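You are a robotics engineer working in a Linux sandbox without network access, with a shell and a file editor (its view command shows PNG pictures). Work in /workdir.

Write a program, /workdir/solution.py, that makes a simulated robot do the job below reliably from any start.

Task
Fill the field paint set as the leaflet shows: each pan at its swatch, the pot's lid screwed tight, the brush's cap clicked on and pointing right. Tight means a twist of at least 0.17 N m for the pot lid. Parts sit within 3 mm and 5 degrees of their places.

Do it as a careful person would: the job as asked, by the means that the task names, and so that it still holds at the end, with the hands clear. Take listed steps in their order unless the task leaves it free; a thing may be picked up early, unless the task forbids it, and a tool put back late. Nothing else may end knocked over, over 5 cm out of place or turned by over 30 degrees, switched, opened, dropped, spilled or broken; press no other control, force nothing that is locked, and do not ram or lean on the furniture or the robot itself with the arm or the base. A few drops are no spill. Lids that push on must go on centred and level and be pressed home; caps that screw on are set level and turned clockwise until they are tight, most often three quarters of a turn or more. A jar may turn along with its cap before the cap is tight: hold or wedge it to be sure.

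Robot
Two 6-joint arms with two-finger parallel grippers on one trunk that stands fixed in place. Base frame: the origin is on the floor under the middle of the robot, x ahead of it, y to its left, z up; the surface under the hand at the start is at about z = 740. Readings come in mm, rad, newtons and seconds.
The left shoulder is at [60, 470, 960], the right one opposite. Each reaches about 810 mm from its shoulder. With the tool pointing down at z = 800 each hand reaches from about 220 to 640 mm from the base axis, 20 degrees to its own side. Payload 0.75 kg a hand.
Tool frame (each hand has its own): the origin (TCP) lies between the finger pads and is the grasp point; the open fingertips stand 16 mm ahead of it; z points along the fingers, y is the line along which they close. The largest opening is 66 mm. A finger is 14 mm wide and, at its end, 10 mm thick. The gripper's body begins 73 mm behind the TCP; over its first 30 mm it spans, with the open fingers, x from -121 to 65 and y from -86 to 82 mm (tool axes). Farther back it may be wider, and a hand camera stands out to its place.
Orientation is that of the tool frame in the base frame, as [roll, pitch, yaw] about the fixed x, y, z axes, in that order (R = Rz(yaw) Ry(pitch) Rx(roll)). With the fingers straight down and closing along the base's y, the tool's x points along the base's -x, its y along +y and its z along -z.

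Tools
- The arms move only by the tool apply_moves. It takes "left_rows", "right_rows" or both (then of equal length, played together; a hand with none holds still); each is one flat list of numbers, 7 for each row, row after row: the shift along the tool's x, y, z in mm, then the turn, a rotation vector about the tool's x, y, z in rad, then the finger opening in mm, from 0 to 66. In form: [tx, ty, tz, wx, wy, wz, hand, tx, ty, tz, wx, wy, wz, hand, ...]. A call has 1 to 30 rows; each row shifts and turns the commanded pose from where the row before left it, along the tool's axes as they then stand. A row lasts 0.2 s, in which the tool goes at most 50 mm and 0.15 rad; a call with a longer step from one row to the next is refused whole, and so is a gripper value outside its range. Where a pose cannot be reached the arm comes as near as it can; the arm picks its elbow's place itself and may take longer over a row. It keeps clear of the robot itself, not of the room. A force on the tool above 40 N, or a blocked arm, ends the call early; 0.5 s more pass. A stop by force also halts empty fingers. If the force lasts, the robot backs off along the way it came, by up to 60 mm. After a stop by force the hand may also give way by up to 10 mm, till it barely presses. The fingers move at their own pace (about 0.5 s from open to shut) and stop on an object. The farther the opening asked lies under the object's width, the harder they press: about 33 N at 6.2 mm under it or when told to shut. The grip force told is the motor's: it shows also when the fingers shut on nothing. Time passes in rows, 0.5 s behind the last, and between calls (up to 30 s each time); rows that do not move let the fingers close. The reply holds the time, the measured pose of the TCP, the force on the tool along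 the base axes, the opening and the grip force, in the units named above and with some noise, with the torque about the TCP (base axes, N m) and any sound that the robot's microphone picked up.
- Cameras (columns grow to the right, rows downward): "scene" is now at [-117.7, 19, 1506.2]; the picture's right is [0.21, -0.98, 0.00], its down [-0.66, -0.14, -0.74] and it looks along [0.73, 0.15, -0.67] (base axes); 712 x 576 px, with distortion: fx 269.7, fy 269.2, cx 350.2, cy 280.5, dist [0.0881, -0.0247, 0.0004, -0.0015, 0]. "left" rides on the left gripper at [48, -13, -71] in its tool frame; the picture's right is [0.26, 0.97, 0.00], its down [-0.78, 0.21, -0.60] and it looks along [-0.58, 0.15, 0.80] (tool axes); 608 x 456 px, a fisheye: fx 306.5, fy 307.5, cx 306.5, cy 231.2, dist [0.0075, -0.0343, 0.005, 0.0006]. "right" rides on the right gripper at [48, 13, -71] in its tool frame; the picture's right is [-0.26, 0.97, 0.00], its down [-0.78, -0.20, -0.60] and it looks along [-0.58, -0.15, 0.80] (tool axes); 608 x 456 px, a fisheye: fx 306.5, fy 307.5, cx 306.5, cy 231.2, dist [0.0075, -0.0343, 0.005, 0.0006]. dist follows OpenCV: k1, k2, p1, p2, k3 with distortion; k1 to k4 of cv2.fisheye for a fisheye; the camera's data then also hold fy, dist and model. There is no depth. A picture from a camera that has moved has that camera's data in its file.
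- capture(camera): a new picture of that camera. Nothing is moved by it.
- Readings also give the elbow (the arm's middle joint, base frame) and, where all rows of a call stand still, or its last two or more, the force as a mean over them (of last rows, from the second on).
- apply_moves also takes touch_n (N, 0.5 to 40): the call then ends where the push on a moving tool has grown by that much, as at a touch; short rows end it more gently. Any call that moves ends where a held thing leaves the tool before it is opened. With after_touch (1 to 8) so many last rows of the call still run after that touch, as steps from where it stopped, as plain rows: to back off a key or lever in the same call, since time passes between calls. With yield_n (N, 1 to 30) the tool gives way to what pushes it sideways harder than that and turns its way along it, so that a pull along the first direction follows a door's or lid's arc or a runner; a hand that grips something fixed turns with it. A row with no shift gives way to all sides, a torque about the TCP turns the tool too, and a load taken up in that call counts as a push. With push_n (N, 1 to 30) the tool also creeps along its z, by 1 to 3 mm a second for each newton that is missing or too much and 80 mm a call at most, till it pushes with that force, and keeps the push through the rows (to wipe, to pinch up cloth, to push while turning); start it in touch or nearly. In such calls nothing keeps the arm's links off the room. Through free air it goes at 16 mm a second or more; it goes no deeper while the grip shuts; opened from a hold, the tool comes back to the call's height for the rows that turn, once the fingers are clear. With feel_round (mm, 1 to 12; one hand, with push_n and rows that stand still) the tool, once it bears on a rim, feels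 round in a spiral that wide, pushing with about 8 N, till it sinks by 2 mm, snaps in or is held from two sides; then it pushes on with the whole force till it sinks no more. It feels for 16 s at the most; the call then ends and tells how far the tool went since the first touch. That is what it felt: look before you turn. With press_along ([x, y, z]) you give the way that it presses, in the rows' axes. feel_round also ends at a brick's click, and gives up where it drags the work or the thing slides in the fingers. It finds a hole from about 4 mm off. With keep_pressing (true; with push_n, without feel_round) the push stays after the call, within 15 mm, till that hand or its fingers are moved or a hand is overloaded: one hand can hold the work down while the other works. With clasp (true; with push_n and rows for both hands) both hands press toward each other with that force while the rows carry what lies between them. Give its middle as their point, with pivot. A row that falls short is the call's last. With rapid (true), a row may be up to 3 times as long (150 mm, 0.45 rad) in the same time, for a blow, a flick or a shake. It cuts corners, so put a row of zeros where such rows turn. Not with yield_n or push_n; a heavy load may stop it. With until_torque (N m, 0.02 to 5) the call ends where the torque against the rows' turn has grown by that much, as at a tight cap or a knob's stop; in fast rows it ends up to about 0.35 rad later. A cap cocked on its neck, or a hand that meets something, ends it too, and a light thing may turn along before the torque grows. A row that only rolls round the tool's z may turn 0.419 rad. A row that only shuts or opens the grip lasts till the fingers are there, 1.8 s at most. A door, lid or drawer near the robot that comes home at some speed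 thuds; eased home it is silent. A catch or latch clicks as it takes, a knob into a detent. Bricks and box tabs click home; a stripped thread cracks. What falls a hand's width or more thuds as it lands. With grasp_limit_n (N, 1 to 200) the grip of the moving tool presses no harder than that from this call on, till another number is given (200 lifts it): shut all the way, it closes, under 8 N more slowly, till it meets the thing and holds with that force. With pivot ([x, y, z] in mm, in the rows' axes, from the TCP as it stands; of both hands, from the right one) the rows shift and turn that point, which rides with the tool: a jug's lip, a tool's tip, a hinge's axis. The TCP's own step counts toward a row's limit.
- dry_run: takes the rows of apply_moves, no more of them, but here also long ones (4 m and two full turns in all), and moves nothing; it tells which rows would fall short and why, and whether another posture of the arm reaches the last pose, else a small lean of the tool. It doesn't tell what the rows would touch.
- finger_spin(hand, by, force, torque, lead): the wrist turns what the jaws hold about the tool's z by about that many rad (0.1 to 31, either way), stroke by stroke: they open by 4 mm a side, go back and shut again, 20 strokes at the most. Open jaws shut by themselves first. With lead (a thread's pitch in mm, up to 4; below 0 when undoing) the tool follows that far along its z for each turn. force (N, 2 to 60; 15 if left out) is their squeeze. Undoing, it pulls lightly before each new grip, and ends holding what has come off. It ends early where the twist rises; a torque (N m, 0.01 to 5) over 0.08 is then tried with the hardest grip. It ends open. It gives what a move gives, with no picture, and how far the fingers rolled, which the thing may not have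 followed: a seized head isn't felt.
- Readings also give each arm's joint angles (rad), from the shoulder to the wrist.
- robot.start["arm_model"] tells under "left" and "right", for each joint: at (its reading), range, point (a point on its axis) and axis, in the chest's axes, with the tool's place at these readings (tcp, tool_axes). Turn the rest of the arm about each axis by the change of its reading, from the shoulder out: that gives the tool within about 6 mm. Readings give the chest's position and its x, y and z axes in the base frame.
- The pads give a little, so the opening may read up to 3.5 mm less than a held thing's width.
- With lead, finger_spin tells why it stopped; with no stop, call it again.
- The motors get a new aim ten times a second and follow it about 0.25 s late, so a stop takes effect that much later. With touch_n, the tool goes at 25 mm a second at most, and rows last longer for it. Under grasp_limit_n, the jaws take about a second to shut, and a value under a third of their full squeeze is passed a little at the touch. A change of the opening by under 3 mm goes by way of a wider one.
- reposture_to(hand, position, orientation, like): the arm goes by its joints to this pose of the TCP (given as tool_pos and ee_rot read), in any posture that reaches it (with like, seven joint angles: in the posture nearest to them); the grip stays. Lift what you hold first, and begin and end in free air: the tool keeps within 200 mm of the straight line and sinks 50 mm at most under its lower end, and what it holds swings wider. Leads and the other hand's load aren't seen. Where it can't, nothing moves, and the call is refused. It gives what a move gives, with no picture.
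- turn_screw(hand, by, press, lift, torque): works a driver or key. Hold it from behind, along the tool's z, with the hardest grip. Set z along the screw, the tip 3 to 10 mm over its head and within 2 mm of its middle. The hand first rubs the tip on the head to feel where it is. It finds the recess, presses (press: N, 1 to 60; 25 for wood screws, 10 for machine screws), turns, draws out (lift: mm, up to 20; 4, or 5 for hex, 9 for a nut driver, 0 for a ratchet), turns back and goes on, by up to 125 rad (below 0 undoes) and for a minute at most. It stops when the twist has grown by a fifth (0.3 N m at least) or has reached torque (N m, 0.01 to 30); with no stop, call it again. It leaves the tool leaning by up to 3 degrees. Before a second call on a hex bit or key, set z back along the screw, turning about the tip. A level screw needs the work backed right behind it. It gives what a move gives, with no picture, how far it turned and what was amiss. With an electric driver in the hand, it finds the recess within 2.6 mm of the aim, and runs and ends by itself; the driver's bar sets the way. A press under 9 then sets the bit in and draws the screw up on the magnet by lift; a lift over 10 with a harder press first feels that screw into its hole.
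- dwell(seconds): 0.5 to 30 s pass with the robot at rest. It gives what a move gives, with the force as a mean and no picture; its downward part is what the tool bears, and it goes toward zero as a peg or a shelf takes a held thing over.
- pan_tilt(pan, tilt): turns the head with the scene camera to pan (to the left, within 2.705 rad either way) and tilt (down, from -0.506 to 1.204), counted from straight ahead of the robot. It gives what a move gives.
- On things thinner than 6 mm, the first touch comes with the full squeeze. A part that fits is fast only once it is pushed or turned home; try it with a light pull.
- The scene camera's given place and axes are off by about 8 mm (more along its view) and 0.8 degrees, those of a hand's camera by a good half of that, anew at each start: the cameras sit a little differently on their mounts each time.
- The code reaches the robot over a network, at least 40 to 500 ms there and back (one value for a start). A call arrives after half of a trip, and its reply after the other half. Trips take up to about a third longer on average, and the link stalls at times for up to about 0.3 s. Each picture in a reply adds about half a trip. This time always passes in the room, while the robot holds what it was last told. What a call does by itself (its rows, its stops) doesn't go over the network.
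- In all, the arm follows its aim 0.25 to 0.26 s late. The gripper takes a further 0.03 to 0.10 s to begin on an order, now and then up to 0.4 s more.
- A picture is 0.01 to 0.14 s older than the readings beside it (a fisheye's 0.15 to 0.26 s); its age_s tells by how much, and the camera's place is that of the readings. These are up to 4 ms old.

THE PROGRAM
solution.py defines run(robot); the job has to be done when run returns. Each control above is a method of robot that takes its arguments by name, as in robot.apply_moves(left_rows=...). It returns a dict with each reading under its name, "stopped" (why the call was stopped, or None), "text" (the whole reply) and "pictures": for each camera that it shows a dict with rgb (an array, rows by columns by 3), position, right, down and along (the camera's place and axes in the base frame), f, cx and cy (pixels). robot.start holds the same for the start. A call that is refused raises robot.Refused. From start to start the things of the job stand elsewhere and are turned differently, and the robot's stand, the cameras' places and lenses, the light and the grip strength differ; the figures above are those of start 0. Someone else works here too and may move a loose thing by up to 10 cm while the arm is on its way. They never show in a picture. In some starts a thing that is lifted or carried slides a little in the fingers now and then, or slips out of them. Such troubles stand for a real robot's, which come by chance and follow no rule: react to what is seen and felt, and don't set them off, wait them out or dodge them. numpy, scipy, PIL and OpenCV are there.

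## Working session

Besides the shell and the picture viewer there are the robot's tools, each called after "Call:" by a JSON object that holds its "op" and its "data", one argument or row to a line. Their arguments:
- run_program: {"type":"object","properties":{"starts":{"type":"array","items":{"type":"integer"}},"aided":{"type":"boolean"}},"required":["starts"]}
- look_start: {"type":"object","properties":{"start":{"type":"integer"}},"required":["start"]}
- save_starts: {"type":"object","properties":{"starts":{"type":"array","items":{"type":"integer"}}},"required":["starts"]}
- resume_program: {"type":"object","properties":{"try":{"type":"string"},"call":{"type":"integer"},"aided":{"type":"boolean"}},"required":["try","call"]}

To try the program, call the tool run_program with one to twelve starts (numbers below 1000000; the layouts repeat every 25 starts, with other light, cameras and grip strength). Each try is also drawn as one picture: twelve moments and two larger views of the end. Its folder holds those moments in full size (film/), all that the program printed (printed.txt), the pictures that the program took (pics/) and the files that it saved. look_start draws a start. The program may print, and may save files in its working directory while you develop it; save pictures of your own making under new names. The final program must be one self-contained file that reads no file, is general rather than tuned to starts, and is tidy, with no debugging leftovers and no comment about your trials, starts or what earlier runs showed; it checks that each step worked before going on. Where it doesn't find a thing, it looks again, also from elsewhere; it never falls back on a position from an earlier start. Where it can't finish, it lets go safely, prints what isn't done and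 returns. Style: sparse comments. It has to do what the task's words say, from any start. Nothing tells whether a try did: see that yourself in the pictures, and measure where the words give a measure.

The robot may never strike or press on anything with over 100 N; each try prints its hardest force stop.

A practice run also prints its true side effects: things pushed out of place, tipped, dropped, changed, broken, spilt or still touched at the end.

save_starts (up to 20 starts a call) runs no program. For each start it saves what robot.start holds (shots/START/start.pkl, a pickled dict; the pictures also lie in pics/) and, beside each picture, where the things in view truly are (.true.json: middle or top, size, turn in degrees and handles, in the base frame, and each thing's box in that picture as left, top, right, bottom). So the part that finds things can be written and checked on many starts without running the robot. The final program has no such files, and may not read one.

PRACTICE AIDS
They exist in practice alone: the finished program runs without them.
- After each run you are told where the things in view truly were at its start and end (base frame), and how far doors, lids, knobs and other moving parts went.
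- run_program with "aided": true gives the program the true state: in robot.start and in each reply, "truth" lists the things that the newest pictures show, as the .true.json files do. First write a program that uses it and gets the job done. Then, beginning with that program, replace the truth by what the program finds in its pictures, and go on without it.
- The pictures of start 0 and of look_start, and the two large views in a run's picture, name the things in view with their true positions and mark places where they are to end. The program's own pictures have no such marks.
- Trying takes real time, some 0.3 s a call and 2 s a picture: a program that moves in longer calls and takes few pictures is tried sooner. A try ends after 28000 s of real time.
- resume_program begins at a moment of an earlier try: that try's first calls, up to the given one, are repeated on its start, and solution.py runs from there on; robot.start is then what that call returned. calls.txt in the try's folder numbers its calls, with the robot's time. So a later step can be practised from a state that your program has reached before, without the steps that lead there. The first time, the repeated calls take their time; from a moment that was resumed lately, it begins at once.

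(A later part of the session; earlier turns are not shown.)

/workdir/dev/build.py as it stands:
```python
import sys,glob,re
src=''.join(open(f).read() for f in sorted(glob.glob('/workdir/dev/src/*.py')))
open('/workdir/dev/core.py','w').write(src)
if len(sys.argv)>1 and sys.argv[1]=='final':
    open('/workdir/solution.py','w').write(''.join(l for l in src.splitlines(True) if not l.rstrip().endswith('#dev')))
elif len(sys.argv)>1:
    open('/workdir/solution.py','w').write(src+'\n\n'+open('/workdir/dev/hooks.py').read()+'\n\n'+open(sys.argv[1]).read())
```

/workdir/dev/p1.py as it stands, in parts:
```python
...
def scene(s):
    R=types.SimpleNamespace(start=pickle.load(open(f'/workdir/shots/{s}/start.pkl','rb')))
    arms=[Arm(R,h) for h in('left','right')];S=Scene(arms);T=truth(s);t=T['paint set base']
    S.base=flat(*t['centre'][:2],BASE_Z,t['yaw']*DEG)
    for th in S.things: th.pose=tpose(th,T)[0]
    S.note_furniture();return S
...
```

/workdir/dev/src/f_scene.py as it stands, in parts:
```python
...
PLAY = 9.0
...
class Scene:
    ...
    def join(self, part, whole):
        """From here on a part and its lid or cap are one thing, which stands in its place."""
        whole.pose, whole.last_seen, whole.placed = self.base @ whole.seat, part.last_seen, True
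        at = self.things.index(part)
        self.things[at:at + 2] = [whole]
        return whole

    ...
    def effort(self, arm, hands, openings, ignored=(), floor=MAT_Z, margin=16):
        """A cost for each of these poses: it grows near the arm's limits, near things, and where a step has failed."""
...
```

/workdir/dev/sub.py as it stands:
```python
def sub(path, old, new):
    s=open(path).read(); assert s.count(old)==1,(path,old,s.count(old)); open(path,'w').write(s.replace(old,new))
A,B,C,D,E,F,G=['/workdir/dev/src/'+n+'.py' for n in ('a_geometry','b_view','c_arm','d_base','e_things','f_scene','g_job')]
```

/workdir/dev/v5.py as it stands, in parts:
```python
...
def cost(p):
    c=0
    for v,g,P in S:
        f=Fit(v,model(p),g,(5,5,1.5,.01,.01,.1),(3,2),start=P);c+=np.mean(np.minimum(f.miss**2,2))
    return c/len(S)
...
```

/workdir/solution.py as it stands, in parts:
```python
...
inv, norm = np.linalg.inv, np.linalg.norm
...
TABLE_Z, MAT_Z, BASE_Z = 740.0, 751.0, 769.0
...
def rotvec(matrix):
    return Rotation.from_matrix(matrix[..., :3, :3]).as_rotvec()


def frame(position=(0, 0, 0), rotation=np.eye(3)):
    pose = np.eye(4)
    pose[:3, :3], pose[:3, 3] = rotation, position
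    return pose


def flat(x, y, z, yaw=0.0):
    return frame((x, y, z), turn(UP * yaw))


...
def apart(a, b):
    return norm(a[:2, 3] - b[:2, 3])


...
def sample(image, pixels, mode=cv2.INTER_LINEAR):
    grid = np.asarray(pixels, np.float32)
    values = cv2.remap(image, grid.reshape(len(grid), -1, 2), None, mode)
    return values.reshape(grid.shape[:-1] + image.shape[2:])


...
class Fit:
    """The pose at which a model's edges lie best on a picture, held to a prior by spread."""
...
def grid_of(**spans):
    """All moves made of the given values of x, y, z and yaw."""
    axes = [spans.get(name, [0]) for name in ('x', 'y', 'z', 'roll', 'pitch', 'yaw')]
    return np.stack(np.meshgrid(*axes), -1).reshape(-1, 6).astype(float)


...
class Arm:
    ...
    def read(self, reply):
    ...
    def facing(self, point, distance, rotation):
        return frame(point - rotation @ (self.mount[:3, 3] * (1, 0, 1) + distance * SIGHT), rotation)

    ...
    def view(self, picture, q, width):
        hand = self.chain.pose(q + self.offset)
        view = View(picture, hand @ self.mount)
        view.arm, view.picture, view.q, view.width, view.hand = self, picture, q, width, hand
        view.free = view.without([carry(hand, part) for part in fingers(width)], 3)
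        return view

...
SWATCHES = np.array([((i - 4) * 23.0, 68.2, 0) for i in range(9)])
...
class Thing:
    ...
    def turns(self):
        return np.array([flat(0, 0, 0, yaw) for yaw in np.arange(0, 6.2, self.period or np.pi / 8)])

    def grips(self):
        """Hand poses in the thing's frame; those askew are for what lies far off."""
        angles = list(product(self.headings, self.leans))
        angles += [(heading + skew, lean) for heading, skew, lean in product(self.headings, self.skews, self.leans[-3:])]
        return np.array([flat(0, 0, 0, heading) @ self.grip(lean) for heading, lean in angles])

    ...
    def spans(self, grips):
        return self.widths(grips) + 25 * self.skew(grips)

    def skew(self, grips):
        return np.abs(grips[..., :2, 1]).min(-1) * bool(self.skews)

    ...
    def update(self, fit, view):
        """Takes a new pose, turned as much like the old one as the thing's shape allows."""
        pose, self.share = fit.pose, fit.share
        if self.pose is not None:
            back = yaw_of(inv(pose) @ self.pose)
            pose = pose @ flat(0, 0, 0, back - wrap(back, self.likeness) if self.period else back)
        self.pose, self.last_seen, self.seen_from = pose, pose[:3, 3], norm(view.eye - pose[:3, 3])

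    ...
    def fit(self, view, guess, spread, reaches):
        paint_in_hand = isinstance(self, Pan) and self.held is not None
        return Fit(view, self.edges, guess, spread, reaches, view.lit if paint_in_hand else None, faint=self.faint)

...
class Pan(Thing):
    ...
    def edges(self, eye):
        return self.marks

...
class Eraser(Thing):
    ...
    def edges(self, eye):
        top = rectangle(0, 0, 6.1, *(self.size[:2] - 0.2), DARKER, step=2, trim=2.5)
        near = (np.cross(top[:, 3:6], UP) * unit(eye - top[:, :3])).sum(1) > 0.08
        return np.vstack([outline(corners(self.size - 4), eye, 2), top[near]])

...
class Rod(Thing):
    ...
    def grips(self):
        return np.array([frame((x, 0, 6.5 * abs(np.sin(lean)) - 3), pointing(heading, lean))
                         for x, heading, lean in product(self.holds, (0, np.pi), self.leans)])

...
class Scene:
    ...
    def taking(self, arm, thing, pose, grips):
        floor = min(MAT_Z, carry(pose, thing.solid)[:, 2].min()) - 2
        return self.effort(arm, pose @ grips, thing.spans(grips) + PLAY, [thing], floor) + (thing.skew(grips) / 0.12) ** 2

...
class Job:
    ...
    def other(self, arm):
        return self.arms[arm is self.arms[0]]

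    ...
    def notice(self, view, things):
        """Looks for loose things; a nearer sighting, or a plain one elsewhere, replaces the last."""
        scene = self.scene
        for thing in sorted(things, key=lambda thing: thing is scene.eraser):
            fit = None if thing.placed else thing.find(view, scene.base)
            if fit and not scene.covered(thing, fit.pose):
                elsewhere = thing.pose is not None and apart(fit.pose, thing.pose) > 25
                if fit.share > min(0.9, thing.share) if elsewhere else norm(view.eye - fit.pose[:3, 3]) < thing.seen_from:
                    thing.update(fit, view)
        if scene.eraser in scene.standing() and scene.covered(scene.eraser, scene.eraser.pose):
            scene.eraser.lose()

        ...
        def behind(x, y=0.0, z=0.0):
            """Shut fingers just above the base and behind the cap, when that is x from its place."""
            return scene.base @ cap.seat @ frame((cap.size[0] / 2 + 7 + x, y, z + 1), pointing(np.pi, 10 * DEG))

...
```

```bash
cd /workdir/dev; sed -n 300,385p src/g_job.py; echo ------; awk 'length>120 {print FILENAME":"FNR": "$0}' src/*.py | grep -v "#dev"
```

```text
        return None

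    def hand_for(self, thing, pose):
        """The hand's pose that gives its load this pose in the base."""
        return self.scene.base @ pose @ thing.turned @ inv(thing.held)

    def load_pose(self, arm):
        return inv(self.scene.base) @ arm.pose @ arm.load.held @ inv(arm.load.turned)

    def headroom(self, hand, opening):
        """How far the hand's lowest point is above the base's top."""
        return carry(inv(self.scene.base), hand_points(hand[None], opening)[0])[:, 2].min()

    def insert(self, arm, way):
        """Dips a corner of the load into its hollow, slides that against the walls and lets go."""
        thing = arm.load
        self.aim(arm, self.hand_for(thing, thing.tipped(way, INSET, -2)), 1.5)
        home, inward = carry(thing.tipped(way, 0, DEPTH), thing.corner(way)), np.r_[way, -1]

        def goal(pose, beyond):
            hand = self.hand_for(thing, pose)
            hand = raised(hand, max(0, 1 - self.headroom(hand, arm.width)))
            return shifted(hand, self.scene.base[:3, :3] @ (beyond * inward))

        def dip(pose, beyond, pace):
            """Presses on beyond a pose. Gives what the corner then lacks toward the two walls and the floor."""
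            self.move(arm, goal(pose, beyond), pace=pace, touching=True)
            say('    dip', (home - carry(self.load_pose(arm), thing.corner(way))) * inward, arm.force, self.headroom(arm.pose, arm.width))  #dev
            return (home - carry(self.load_pose(arm), thing.corner(way))) * inward

        for press in (0, 2):
            if dip(thing.tipped(way, INSET, 3.5), UP * press, 3)[2] < 2.6:
                break
        slid = thing.tipped(way, 0, 4.3)
        # A shoulder that turns back against its friction would lift the corner out.
        for deeper in (0, 1.5, 3):
            beyond = np.array([1.2, 1.2, press / 2 + deeper])
            if not arm.raises_shoulder(goal(slid, beyond)):
                break
        say('    deeper', deeper)  #dev
        for _ in range(3):
            lack = dip(slid, beyond, 1.5)
            more = np.clip(lack + (0.4, 0.4, -np.clip(lack[:2].max(), 1.2, 2.2)), 0, (2, 2, 1.5))
            if more.max() < 0.3:
                break
            beyond += more
        if (lack < (1.7, 1.7, 2.8)).all():
            self.release(arm)
        else:
            self.move(arm, raised(arm.pose, 15), pace=10)

    def lay(self, arm, way):
        """Lets the brush roll into its groove from just above it."""
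        thing = arm.load
        hand = self.hand_for(thing, thing.arrival(way))
        lowest = self.headroom(hand, arm.width)
        self.aim(arm, raised(hand, 3 - lowest), 1.2)
        self.move(arm, raised(hand, 0.5 - lowest), pace=2, touching=True)
        say('    lay', self.load_pose(arm)[:3, 3], rotvec(self.load_pose(arm)) / DEG)  #dev
        self.release(arm)

    def cover(self, arm, way):
        """Sets the lid level on the pot's neck; where it bears on the rim it is drawn to the middle."""
        lid = arm.load
        on_neck = lid.arrival(way)
        self.aim(arm, self.hand_for(lid, raised(on_neck, 7)), 1.0, 2.0)
        shift = np.array([0, 0, 0.5])
        for _ in range(4):
            self.move(arm, self.hand_for(lid, shifted(on_neck, shift)), pace=2, touching=True)
            miss = self.load_pose(arm)[:3, 3] - on_neck[:3, 3]
            say('    cover', miss, arm.force, self.tru(arm, 'pot'))  #dev
            if miss[2] < 2.3:
                self.release(arm)
                return
            shift[:2] -= 1.5 * unit(miss[:2])
        self.move(arm, raised(arm.pose, 15), pace=10)

    def slide_on(self, arm, way):
        """Lowers the cap's mouth into the groove ahead of the bristles and slides it over them."""
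        cap = arm.load
        entry = cap.entry()
        self.aim(arm, self.hand_for(cap, raised(entry, 8)), 1.2)
        self.move(arm, self.hand_for(cap, raised(entry, -0.5)), pace=3, touching=True)
        say('    entry', self.load_pose(arm)[:3, 3] - entry[:3, 3], arm.force, self.tru(arm, 'brush', 'base'))  #dev
        self.move(arm, self.hand_for(cap, cap.arrival(way)), pace=3, touching=True)
        say('    slid', self.load_pose(arm)[:3, 3] - cap.arrival(way)[:3, 3], arm.force, self.tru(arm, 'brush', 'base'))  #dev
------
src/c_arm.py:23:     outline = np.array([(13.95, y + 14.07, -30), (7.62, y + 1.89, 0), (7.62, y, 0), (-2.22, y, 0), (-16.14, y + 3.72, -40)])
src/c_arm.py:72:             miss = np.c_[goal[:, :3, 3] - pose[:, :3, 3], rotvec(goal[:, :3, :3] @ pose[:, :3, :3].transpose(0, 2, 1))] * weight
src/c_arm.py:164:         rows = max(norm(goal[:3, 3] - start[:3, 3]) / pace, norm(rotvec(inv(start) @ goal)) / 0.14, abs(end - q)[5] / 0.16)
src/c_arm.py:166:         speeds = np.r_[np.linspace(0, 1, ramp // 2 + 2)[1:-1], np.ones(max(1, int(rows))), np.linspace(1, 0, ramp + 2)[1:-1] ** 1.5]
src/c_arm.py:271:         fit = Fit(view, lambda eye: edges, np.eye(4), (5, 5, 7, 0.004, 0.004, 0.004), (9, 6, 4, 2, 2), start=start, faint=10)
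src/d_base.py:12: HOLLOWS.update({'mixing plate': (-58.0, -28.0, 86.2, 49.3), 'eraser': (17.0, -28.0, 25.2, 37.2), 'pot': (76.0, -28.0, 43.2, 43.2)})
src/d_base.py:16: HOLLOW_EDGES = np.vstack([ring(x, y, 0, w / 2, BRIGHTER, 36) if name == 'pot' else rectangle(x, y, 0, w, l, BRIGHTER, step=4)
src/d_base.py:52:     marks = [(i, centre) for i, name in enumerate(list(HUES)[:8]) for centre, _ in blobs(view.paints[name] & (view.free > 0), 14)]
src/d_base.py:62:             pose = flat(*(places[a] + (4 - order[a]) * step), BASE_Z, np.arctan2(step[1], step[0])) @ frame(-SWATCHES[4])
src/d_base.py:106:     return np.vstack([edges[sample(hidden(view, pose, things, 2), view.project(carry(pose, edges[:, :3])), cv2.INTER_NEAREST) > 0]
src/e_things.py:89:         angles += [(heading + skew, lean) for heading, skew, lean in product(self.headings, self.skews, self.leans[-3:])]
src/e_things.py:169:             fit = self.fit(view, view.hand @ shifted(held, slide), np.r_[2 - 1.5 * jaw, 0.02 + 0.06 * jaw], (10, 7, 4, 3, 2, 2))
src/e_things.py:233:         return (fit.share > self.least and fit.share * fit.seen > self.least - 0.1 and TABLE_Z - 5 < place[2] < BASE_Z + 50
src/e_things.py:239:         return max((fit for fit in fits if self.accepts(view, fit)), key=lambda fit: fit.quality * fit.seen, default=None)
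src/e_things.py:307:         colours = [np.log(sample(view.image, view.project(carry(pose, ring(0, 0, 7, radius)[:, :3]))) + 8) for radius in (7, 30)]
src/f_scene.py:9:                           for x in (-max(7, 2.3 + 0.35 * back), 0, 7 + 0.22 * back) for y in (0, max(10, 2 + 0.42 * back))])
src/f_scene.py:39:         self.eraser, self.plate, self.pot, self.lid, self.brush, self.cap = Eraser(), Plate(), Pot(), Lid(), Brush(), Cap()
src/f_scene.py:45:         return [thing for thing in self.things if thing.pose is not None and thing.held is None and thing not in ignored]
src/f_scene.py:69:         """The mat lies at least under what stands level on it, the rods' rests under them, the leaflet behind it all."""
src/f_scene.py:70:         level = [thing for thing in self.standing(self.plate, self.eraser) if thing.box[0][2, 3] - thing.size[2] / 2 > MAT_Z - 4]
src/f_scene.py:73:         foot = max([points[:, 0].max()] + [carry(thing.pose, thing.solid)[:, 0].max() - 15 for thing in self.standing()]) + 35
src/f_scene.py:82:         return np.stack([points[..., 2].min(-1) - floor] + [gaps(points, box).min(-1) for box in self.boxes(*ignored)], -1)
src/f_scene.py:99:             cost += 4 * (norm(hands[:, :2, 3] - pose[:2, 3], axis=1) < 30) * (norm(rotvec(inv(pose) @ hands), axis=1) < 0.4)
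src/f_scene.py:113:         return self.effort(arm, pose @ grips, thing.spans(grips) + PLAY, [thing], floor) + (thing.skew(grips) / 0.12) ** 2
src/f_scene.py:118:         stations = np.array([[self.base @ pose @ spin @ grips for pose in thing.stations(way)] for spin, way in choices])
src/f_scene.py:132:         spots = grid_of(x=np.arange(low[0], high[0], 24), y=np.arange(low[1], high[1], 24), z=[MAT_Z + thing.size[2] / 2])[:, :3]
src/f_scene.py:144:         far = sum(np.maximum(0, norm((spots - arm.chain.shoulder)[:, :2], axis=1) - 500) ** 2 for arm in (first, second))
src/f_scene.py:153:                     there = self.taking(first, thing, rest, np.vstack(thing.turns[:, None] @ grips)).reshape(-1, len(grips))
src/f_scene.py:156:                         best = cost.min() + onward, grips[cost.argmin()], rest @ thing.turns[there[:, cost.argmin()].argmin()]
src/f_scene.py:162:         take = {arm: self.taking(arm, thing, thing.pose, grips) + arm.detour(raised(thing.pose, HOVER) @ grips) for arm in self.arms}
src/f_scene.py:164:         best = min(((costs.min(), arm, grips[costs.argmin()], None) for arm in self.arms for costs in [take[arm] + seat[arm]]),
src/g_job.py:164:                 if fit.share > min(0.9, thing.share) if elsewhere else norm(view.eye - fit.pose[:3, 3]) < thing.seen_from:
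src/g_job.py:274:             rest = min((self.scene.stopover(thing, arm, grip[None], np.zeros(1), second) for second in self.arms), key=lambda o: o[0])[2]
src/g_job.py:507:         arm = min(self.arms, key=lambda arm: scene.effort(arm, np.array([behind(40, 0, 20), behind(-15, 0, 20)]), 0).sum())
src/g_job.py:538:             poses = np.array([arm.facing(point, distance, pointing(*angle)) for angle, distance in product(angles, (135, 150))])
src/g_job.py:640:                 group = [other.pose[:3, 3] for other in doubtful if apart(other.pose, thing.pose) < (10 if heading else 75)]
src/g_job.py:641:                 angles = [((heading + aside) * DEG, lean * DEG) for aside, lean in product((0, 20, -20), (0, 12, 24, 36))]
src/g_job.py:687:         print(f'Not done: the {thing.name} is not {thing.fastening if thing.placed else "in its place"}.', thing.trouble or '')
```

```bash
cd /workdir/dev; cp -r src src_before_wrap; python3 build.py final; cp ../solution.py /tmp/before.py
cat > wrap.py <<'EOF'
from sub import *
def w(path, old, new): sub(path, old, new)
def br(path, line_start, at, indent):
    """break the (unique) line containing line_start before the text `at`"""
    s=open(path).read().split('\n')
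    idx=[i for i,l in enumerate(s) if line_start in l and len(l)>120]
    assert len(idx)==1,(line_start,idx)
    l=s[idx[0]]; assert l.count(at)>=1,(l,at)
    k=l.rindex(at)
    if isinstance(indent,str): indent=l.index(indent)+len(indent)
    s[idx[0]:idx[0]+1]=[l[:k].rstrip(),' '*indent+l[k:]]
    open(path,'w').write('\n'.join(s))
br(C,'outline = np.array([(13.95','(-2.22, y, 0)','np.array([')
br(C,'miss = np.c_[goal','rotvec(goal','np.c_[')
br(C,'rows = max(norm(goal','abs(end - q)','max(')
br(C,'speeds = np.r_[','np.linspace(1, 0','np.r_[')
br(C,'fit = Fit(view, lambda eye: edges','start=start','Fit(')
br(D,"HOLLOWS.update(","'pot'",'update({')
br(D,"HOLLOW_EDGES = ","if name == 'pot'",'np.vstack([')
br(D,"marks = [(i, centre)","for centre, _",'marks = [')
w(D,"""            pose = flat(*(places[a] + (4 - order[a]) * step), BASE_Z, np.arctan2(step[1], step[0])) @ frame(-SWATCHES[4])
""","""            middle = places[a] + (4 - order[a]) * step
            pose = flat(*middle, BASE_Z, np.arctan2(step[1], step[0])) @ frame(-SWATCHES[4])
""")
br(D,"return np.vstack([edges[sample(hidden","cv2.INTER_NEAREST",'sample(')
br(E,"angles += [(heading + skew","for heading, skew",'angles += [')
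br(E,"fit = self.fit(view, view.hand @ shifted","(10, 7, 4",'self.fit(')
br(E,"return (fit.share > self.least and","and TABLE_Z",'return (')
br(E,"return max((fit for fit in fits if self.accepts","key=lambda",'max(')
br(E,"colours = [np.log(sample","for radius",'colours = [')
br(F,"for x in (-max(7, 2.3","for y in (0",26)
br(F,"return [thing for thing in self.things if thing.pose is not None and thing.held","if thing.pose",'return [')
w(F,'''"""The mat lies at least under what stands level on it, the rods' rests under them, the leaflet behind it all."""''','''"""The mat lies at least under what stands level on it, the rests under the rods, the leaflet behind all."""''')
br(F,"level = [thing for thing in self.standing","if thing.box",'level = [')
br(F,"foot = max([points","+ [carry",'max(')
br(F,"return np.stack([points[..., 2].min(-1) - floor]","+ [gaps",'np.stack(')
w(F,"""            cost += 4 * (norm(hands[:, :2, 3] - pose[:2, 3], axis=1) < 30) * (norm(rotvec(inv(pose) @ hands), axis=1) < 0.4)
""","""            near = norm(hands[:, :2, 3] - pose[:2, 3], axis=1) < 30
            cost += 4 * near * (norm(rotvec(inv(pose) @ hands), axis=1) < 0.4)
""")
w(F,"""        return self.effort(arm, pose @ grips, thing.spans(grips) + PLAY, [thing], floor) + (thing.skew(grips) / 0.12) ** 2
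""","""        effort = self.effort(arm, pose @ grips, thing.spans(grips) + PLAY, [thing], floor)
        return effort + (thing.skew(grips) / 0.12) ** 2
""")
br(F,"stations = np.array([[self.base","for spin, way",'np.array([')
br(F,"spots = grid_of(x=np.arange(low[0]","z=[MAT_Z",'grid_of(')
br(F,"far = sum(np.maximum","for arm in",'sum(')
br(F,"take = {arm: self.taking","for arm in",'take = {')
br(F,"best = min(((costs.min(), arm","for arm in self.arms",'min((')
br(G,"rest = min((self.scene.stopover","for second in",'min((')
br(G,"poses = np.array([arm.facing(point, distance","for angle, distance",'np.array([')
br(G,"group = [other.pose","if apart(",'group = [')
br(G,"angles = [((heading + aside)","for aside, lean",'angles = [')
w(G,"""                elsewhere = thing.pose is not None and apart(fit.pose, thing.pose) > 25
                if fit.share > min(0.9, thing.share) if elsewhere else norm(view.eye - fit.pose[:3, 3]) < thing.seen_from:
""","""                elsewhere = thing.pose is not None and apart(fit.pose, thing.pose) > 25
                nearer = norm(view.eye - fit.pose[:3, 3]) < thing.seen_from
                if fit.share > min(0.9, thing.share) if elsewhere else nearer:
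""")
w(G,"""        arm = min(self.arms, key=lambda arm: scene.effort(arm, np.array([behind(40, 0, 20), behind(-15, 0, 20)]), 0).sum())
""","""        stroke = np.array([behind(40, 0, 20), behind(-15, 0, 20)])
        arm = min(self.arms, key=lambda arm: scene.effort(arm, stroke, 0).sum())
""")
w(G,"""        print(f'Not done: the {thing.name} is not {thing.fastening if thing.placed else "in its place"}.', thing.trouble or '')
""","""        state = thing.fastening if thing.placed else 'in its place'
        print(f'Not done: the {thing.name} is not {state}.', thing.trouble or '')
""")
EOF
python3 wrap.py; sed -n 125,185p src/f_scene.py
```

```text
        stations = np.array([[self.base @ pose @ spin @ grips for pose in thing.stations(way)]
                             for spin, way in choices])
        openings = np.tile(thing.widths(grips) + thing.let_go, len(choices))
        costs = np.max([self.effort(arm, np.vstack(hands), openings, thing.meets(self), margin=9 if from_here else 20)
                        for hands in stations.swapaxes(0, 1)], 0)
        if from_here:
            costs += 2 * arm.detour(np.vstack([self.base @ thing.waiting(way) @ spin @ grips for spin, way in choices]))
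        else:
            costs += 6 * thing.misses[arm.side]
        costs = costs.reshape(len(choices), -1) + thing.awkwardness(grips)
        return costs.min(0), [choices[i] for i in costs.argmin(0)]

    def spare_places(self, thing):
        """Free spots on the mat."""
        low, high = self.mat.min((0, 1)), self.mat.max((0, 1))
        spots = grid_of(x=np.arange(low[0], high[0], 24), y=np.arange(low[1], high[1], 24),
                        z=[MAT_Z + thing.size[2] / 2])[:, :3]
        radius = norm(thing.solid[:, :2], axis=1).max()
        inside = np.array([cv2.pointPolygonTest(self.mat, spot[:2], True) for spot in spots]) > min(radius, 20) - 5
        free = self.clearances(spots[:, None], [thing], 0).min(-1) > min(radius, 48) + 7
        return spots[inside & free]

    def stopover(self, thing, first, grips, costs, second):
        """The best place for one arm to set a thing down and another to take it from: cost, first grip and place."""
        others = thing.grips()
        seat = self.seating(second, thing, others)[0]
        others, seat = others[np.argsort(seat)[:14]], np.sort(seat)[:14]
        spots = self.spare_places(thing)
        far = sum(np.maximum(0, norm((spots - arm.chain.shoulder)[:, :2], axis=1) - 500) ** 2
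                  for arm in (first, second))
        best = np.inf, None, None
        for spot in spots[np.argsort(far + norm(spots - self.base[:3, 3], axis=1))[:5]]:
            for yaw in np.arange(0, thing.period or 0.1, np.pi / 8):
                rest = flat(*spot, yaw)
                if self.clearances(carry(rest, thing.hull)[None], [thing], 0).min() < 6:
                    continue
                onward = (self.taking(second, thing, rest, others) + seat).min()
                if onward + costs.min() < best[0]:
                    there = self.taking(first, thing, rest, np.vstack(thing.turns[:, None] @ grips)).reshape(-1, len(grips))
                    cost = there.min(0) + costs
                    if cost.min() + onward < best[0]:
                        best = cost.min() + onward, grips[cost.argmin()], rest @ thing.turns[there[:, cost.argmin()].argmin()]
        return best

    def plan(self, thing):
        """The cost, arm and grip of taking a thing, and where to set it down first if one move will not do."""
        grips = self.grips(thing)
        take = {arm: self.taking(arm, thing, thing.pose, grips) + arm.detour(raised(thing.pose, HOVER) @ grips)
                for arm in self.arms}
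        seat = {arm: self.seating(arm, thing, grips)[0] for arm in self.arms}
        best = min(((costs.min(), arm, grips[costs.argmin()], None)
                    for arm in self.arms for costs in [take[arm] + seat[arm]]),
                   key=lambda option: option[0])
        for first, second in product(self.arms, repeat=2):
            bother = 7 + 2 * (first is not second)
            if take[first].min() + seat[second].min() + bother < min(best[0], HOPELESS):
                few = np.argsort(take[first])[:14]
                cost, grip, rest = self.stopover(thing, first, grips[few], take[first][few], second)
                if cost + bother < best[0]:
                    best = cost + bother, first, grip, rest
        return best
```

```bash
cd /workdir/dev; cat > wrap2.py <<'EOF'
from sub import *
sub(F,"""                    there = self.taking(first, thing, rest, np.vstack(thing.turns[:, None] @ grips)).reshape(-1, len(grips))
""","""                    turned = np.vstack(thing.turns[:, None] @ grips)
                    there = self.taking(first, thing, rest, turned).reshape(-1, len(grips))
""")
sub(F,"""                        best = cost.min() + onward, grips[cost.argmin()], rest @ thing.turns[there[:, cost.argmin()].argmin()]
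""","""                        i = cost.argmin()
                        best = cost[i] + onward, grips[i], rest @ thing.turns[there[:, i].argmin()]
""")
EOF
python3 wrap2.py; python3 build.py final; python3 lint.py; awk 'length>120' ../solution.py
python3 - <<'EOF'
import ast,difflib
a=ast.unparse(ast.parse(open('/tmp/before.py').read())).splitlines(); b=ast.unparse(ast.parse(open('/workdir/solution.py').read())).splitlines()
for l in difflib.unified_diff(a,b,lineterm='',n=0): print(l[:200])
EOF
```

```text
unused ['album', 'run', '_']
undefined []
calibrate {'album'}
long [(1308, 123)]
2117 lines
        self.eraser, self.plate, self.pot, self.lid, self.brush, self.cap = Eraser(), Plate(), Pot(), Lid(), Brush(), Cap()
--- 
+++ 
@@ -560 +560,2 @@
-            pose = flat(*places[a] + (4 - order[a]) * step, BASE_Z, np.arctan2(step[1], step[0])) @ frame(-SWATCHES[4])
+            middle = places[a] + (4 - order[a]) * step
+            pose = flat(*middle, BASE_Z, np.arctan2(step[1], step[0])) @ frame(-SWATCHES[4])
@@ -1211 +1212 @@
-        """The mat lies at least under what stands level on it, the rods' rests under them, the leaflet behind it all."""
+        """The mat lies at least under what stands level on it, the rests under the rods, the leaflet behind all."""
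@@ -1239 +1240,2 @@
-            cost += 4 * (norm(hands[:, :2, 3] - pose[:2, 3], axis=1) < 30) * (norm(rotvec(inv(pose) @ hands), axis=1) < 0.4)
+            near = norm(hands[:, :2, 3] - pose[:2, 3], axis=1) < 30
+            cost += 4 * near * (norm(rotvec(inv(pose) @ hands), axis=1) < 0.4)
@@ -1253 +1255,2 @@
-        return self.effort(arm, pose @ grips, thing.spans(grips) + PLAY, [thing], floor) + (thing.skew(grips) / 0.12) ** 2
+        effort = self.effort(arm, pose @ grips, thing.spans(grips) + PLAY, [thing], floor)
+        return effort + (thing.skew(grips) / 0.12) ** 2
@@ -1292 +1295,2 @@
-                    there = self.taking(first, thing, rest, np.vstack(thing.turns[:, None] @ grips)).reshape(-1, len(grips))
+                    turned = np.vstack(thing.turns[:, None] @ grips)
+                    there = self.taking(first, thing, rest, turned).reshape(-1, len(grips))
@@ -1295 +1299,2 @@
-                        best = (cost.min() + onward, grips[cost.argmin()], rest @ thing.turns[there[:, cost.argmin()].argmin()])
+                        i = cost.argmin()
+                        best = (cost[i] + onward, grips[i], rest @ thing.turns[there[:, i].argmin()])
@@ -1461 +1466,2 @@
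-                if fit.share > min(0.9, thing.share) if elsewhere else norm(view.eye - fit.pose[:3, 3]) < thing.seen_from:
+                nearer = norm(view.eye - fit.pose[:3, 3]) < thing.seen_from
+                if fit.share > min(0.9, thing.share) if elsewhere else nearer:
@@ -1765 +1771,2 @@
-        arm = min(self.arms, key=lambda arm: scene.effort(arm, np.array([behind(40, 0, 20), behind(-15, 0, 20)]), 0).sum())
+        stroke = np.array([behind(40, 0, 20), behind(-15, 0, 20)])
+        arm = min(self.arms, key=lambda arm: scene.effort(arm, stroke, 0).sum())
@@ -1941 +1948,2 @@
-        print(f"Not done: the {thing.name} is not {(thing.fastening if thing.placed else 'in its place')}.", thing.trouble or '')
+        state = thing.fastening if thing.placed else 'in its place'
+        print(f'Not done: the {thing.name} is not {state}.', thing.trouble or '')
```

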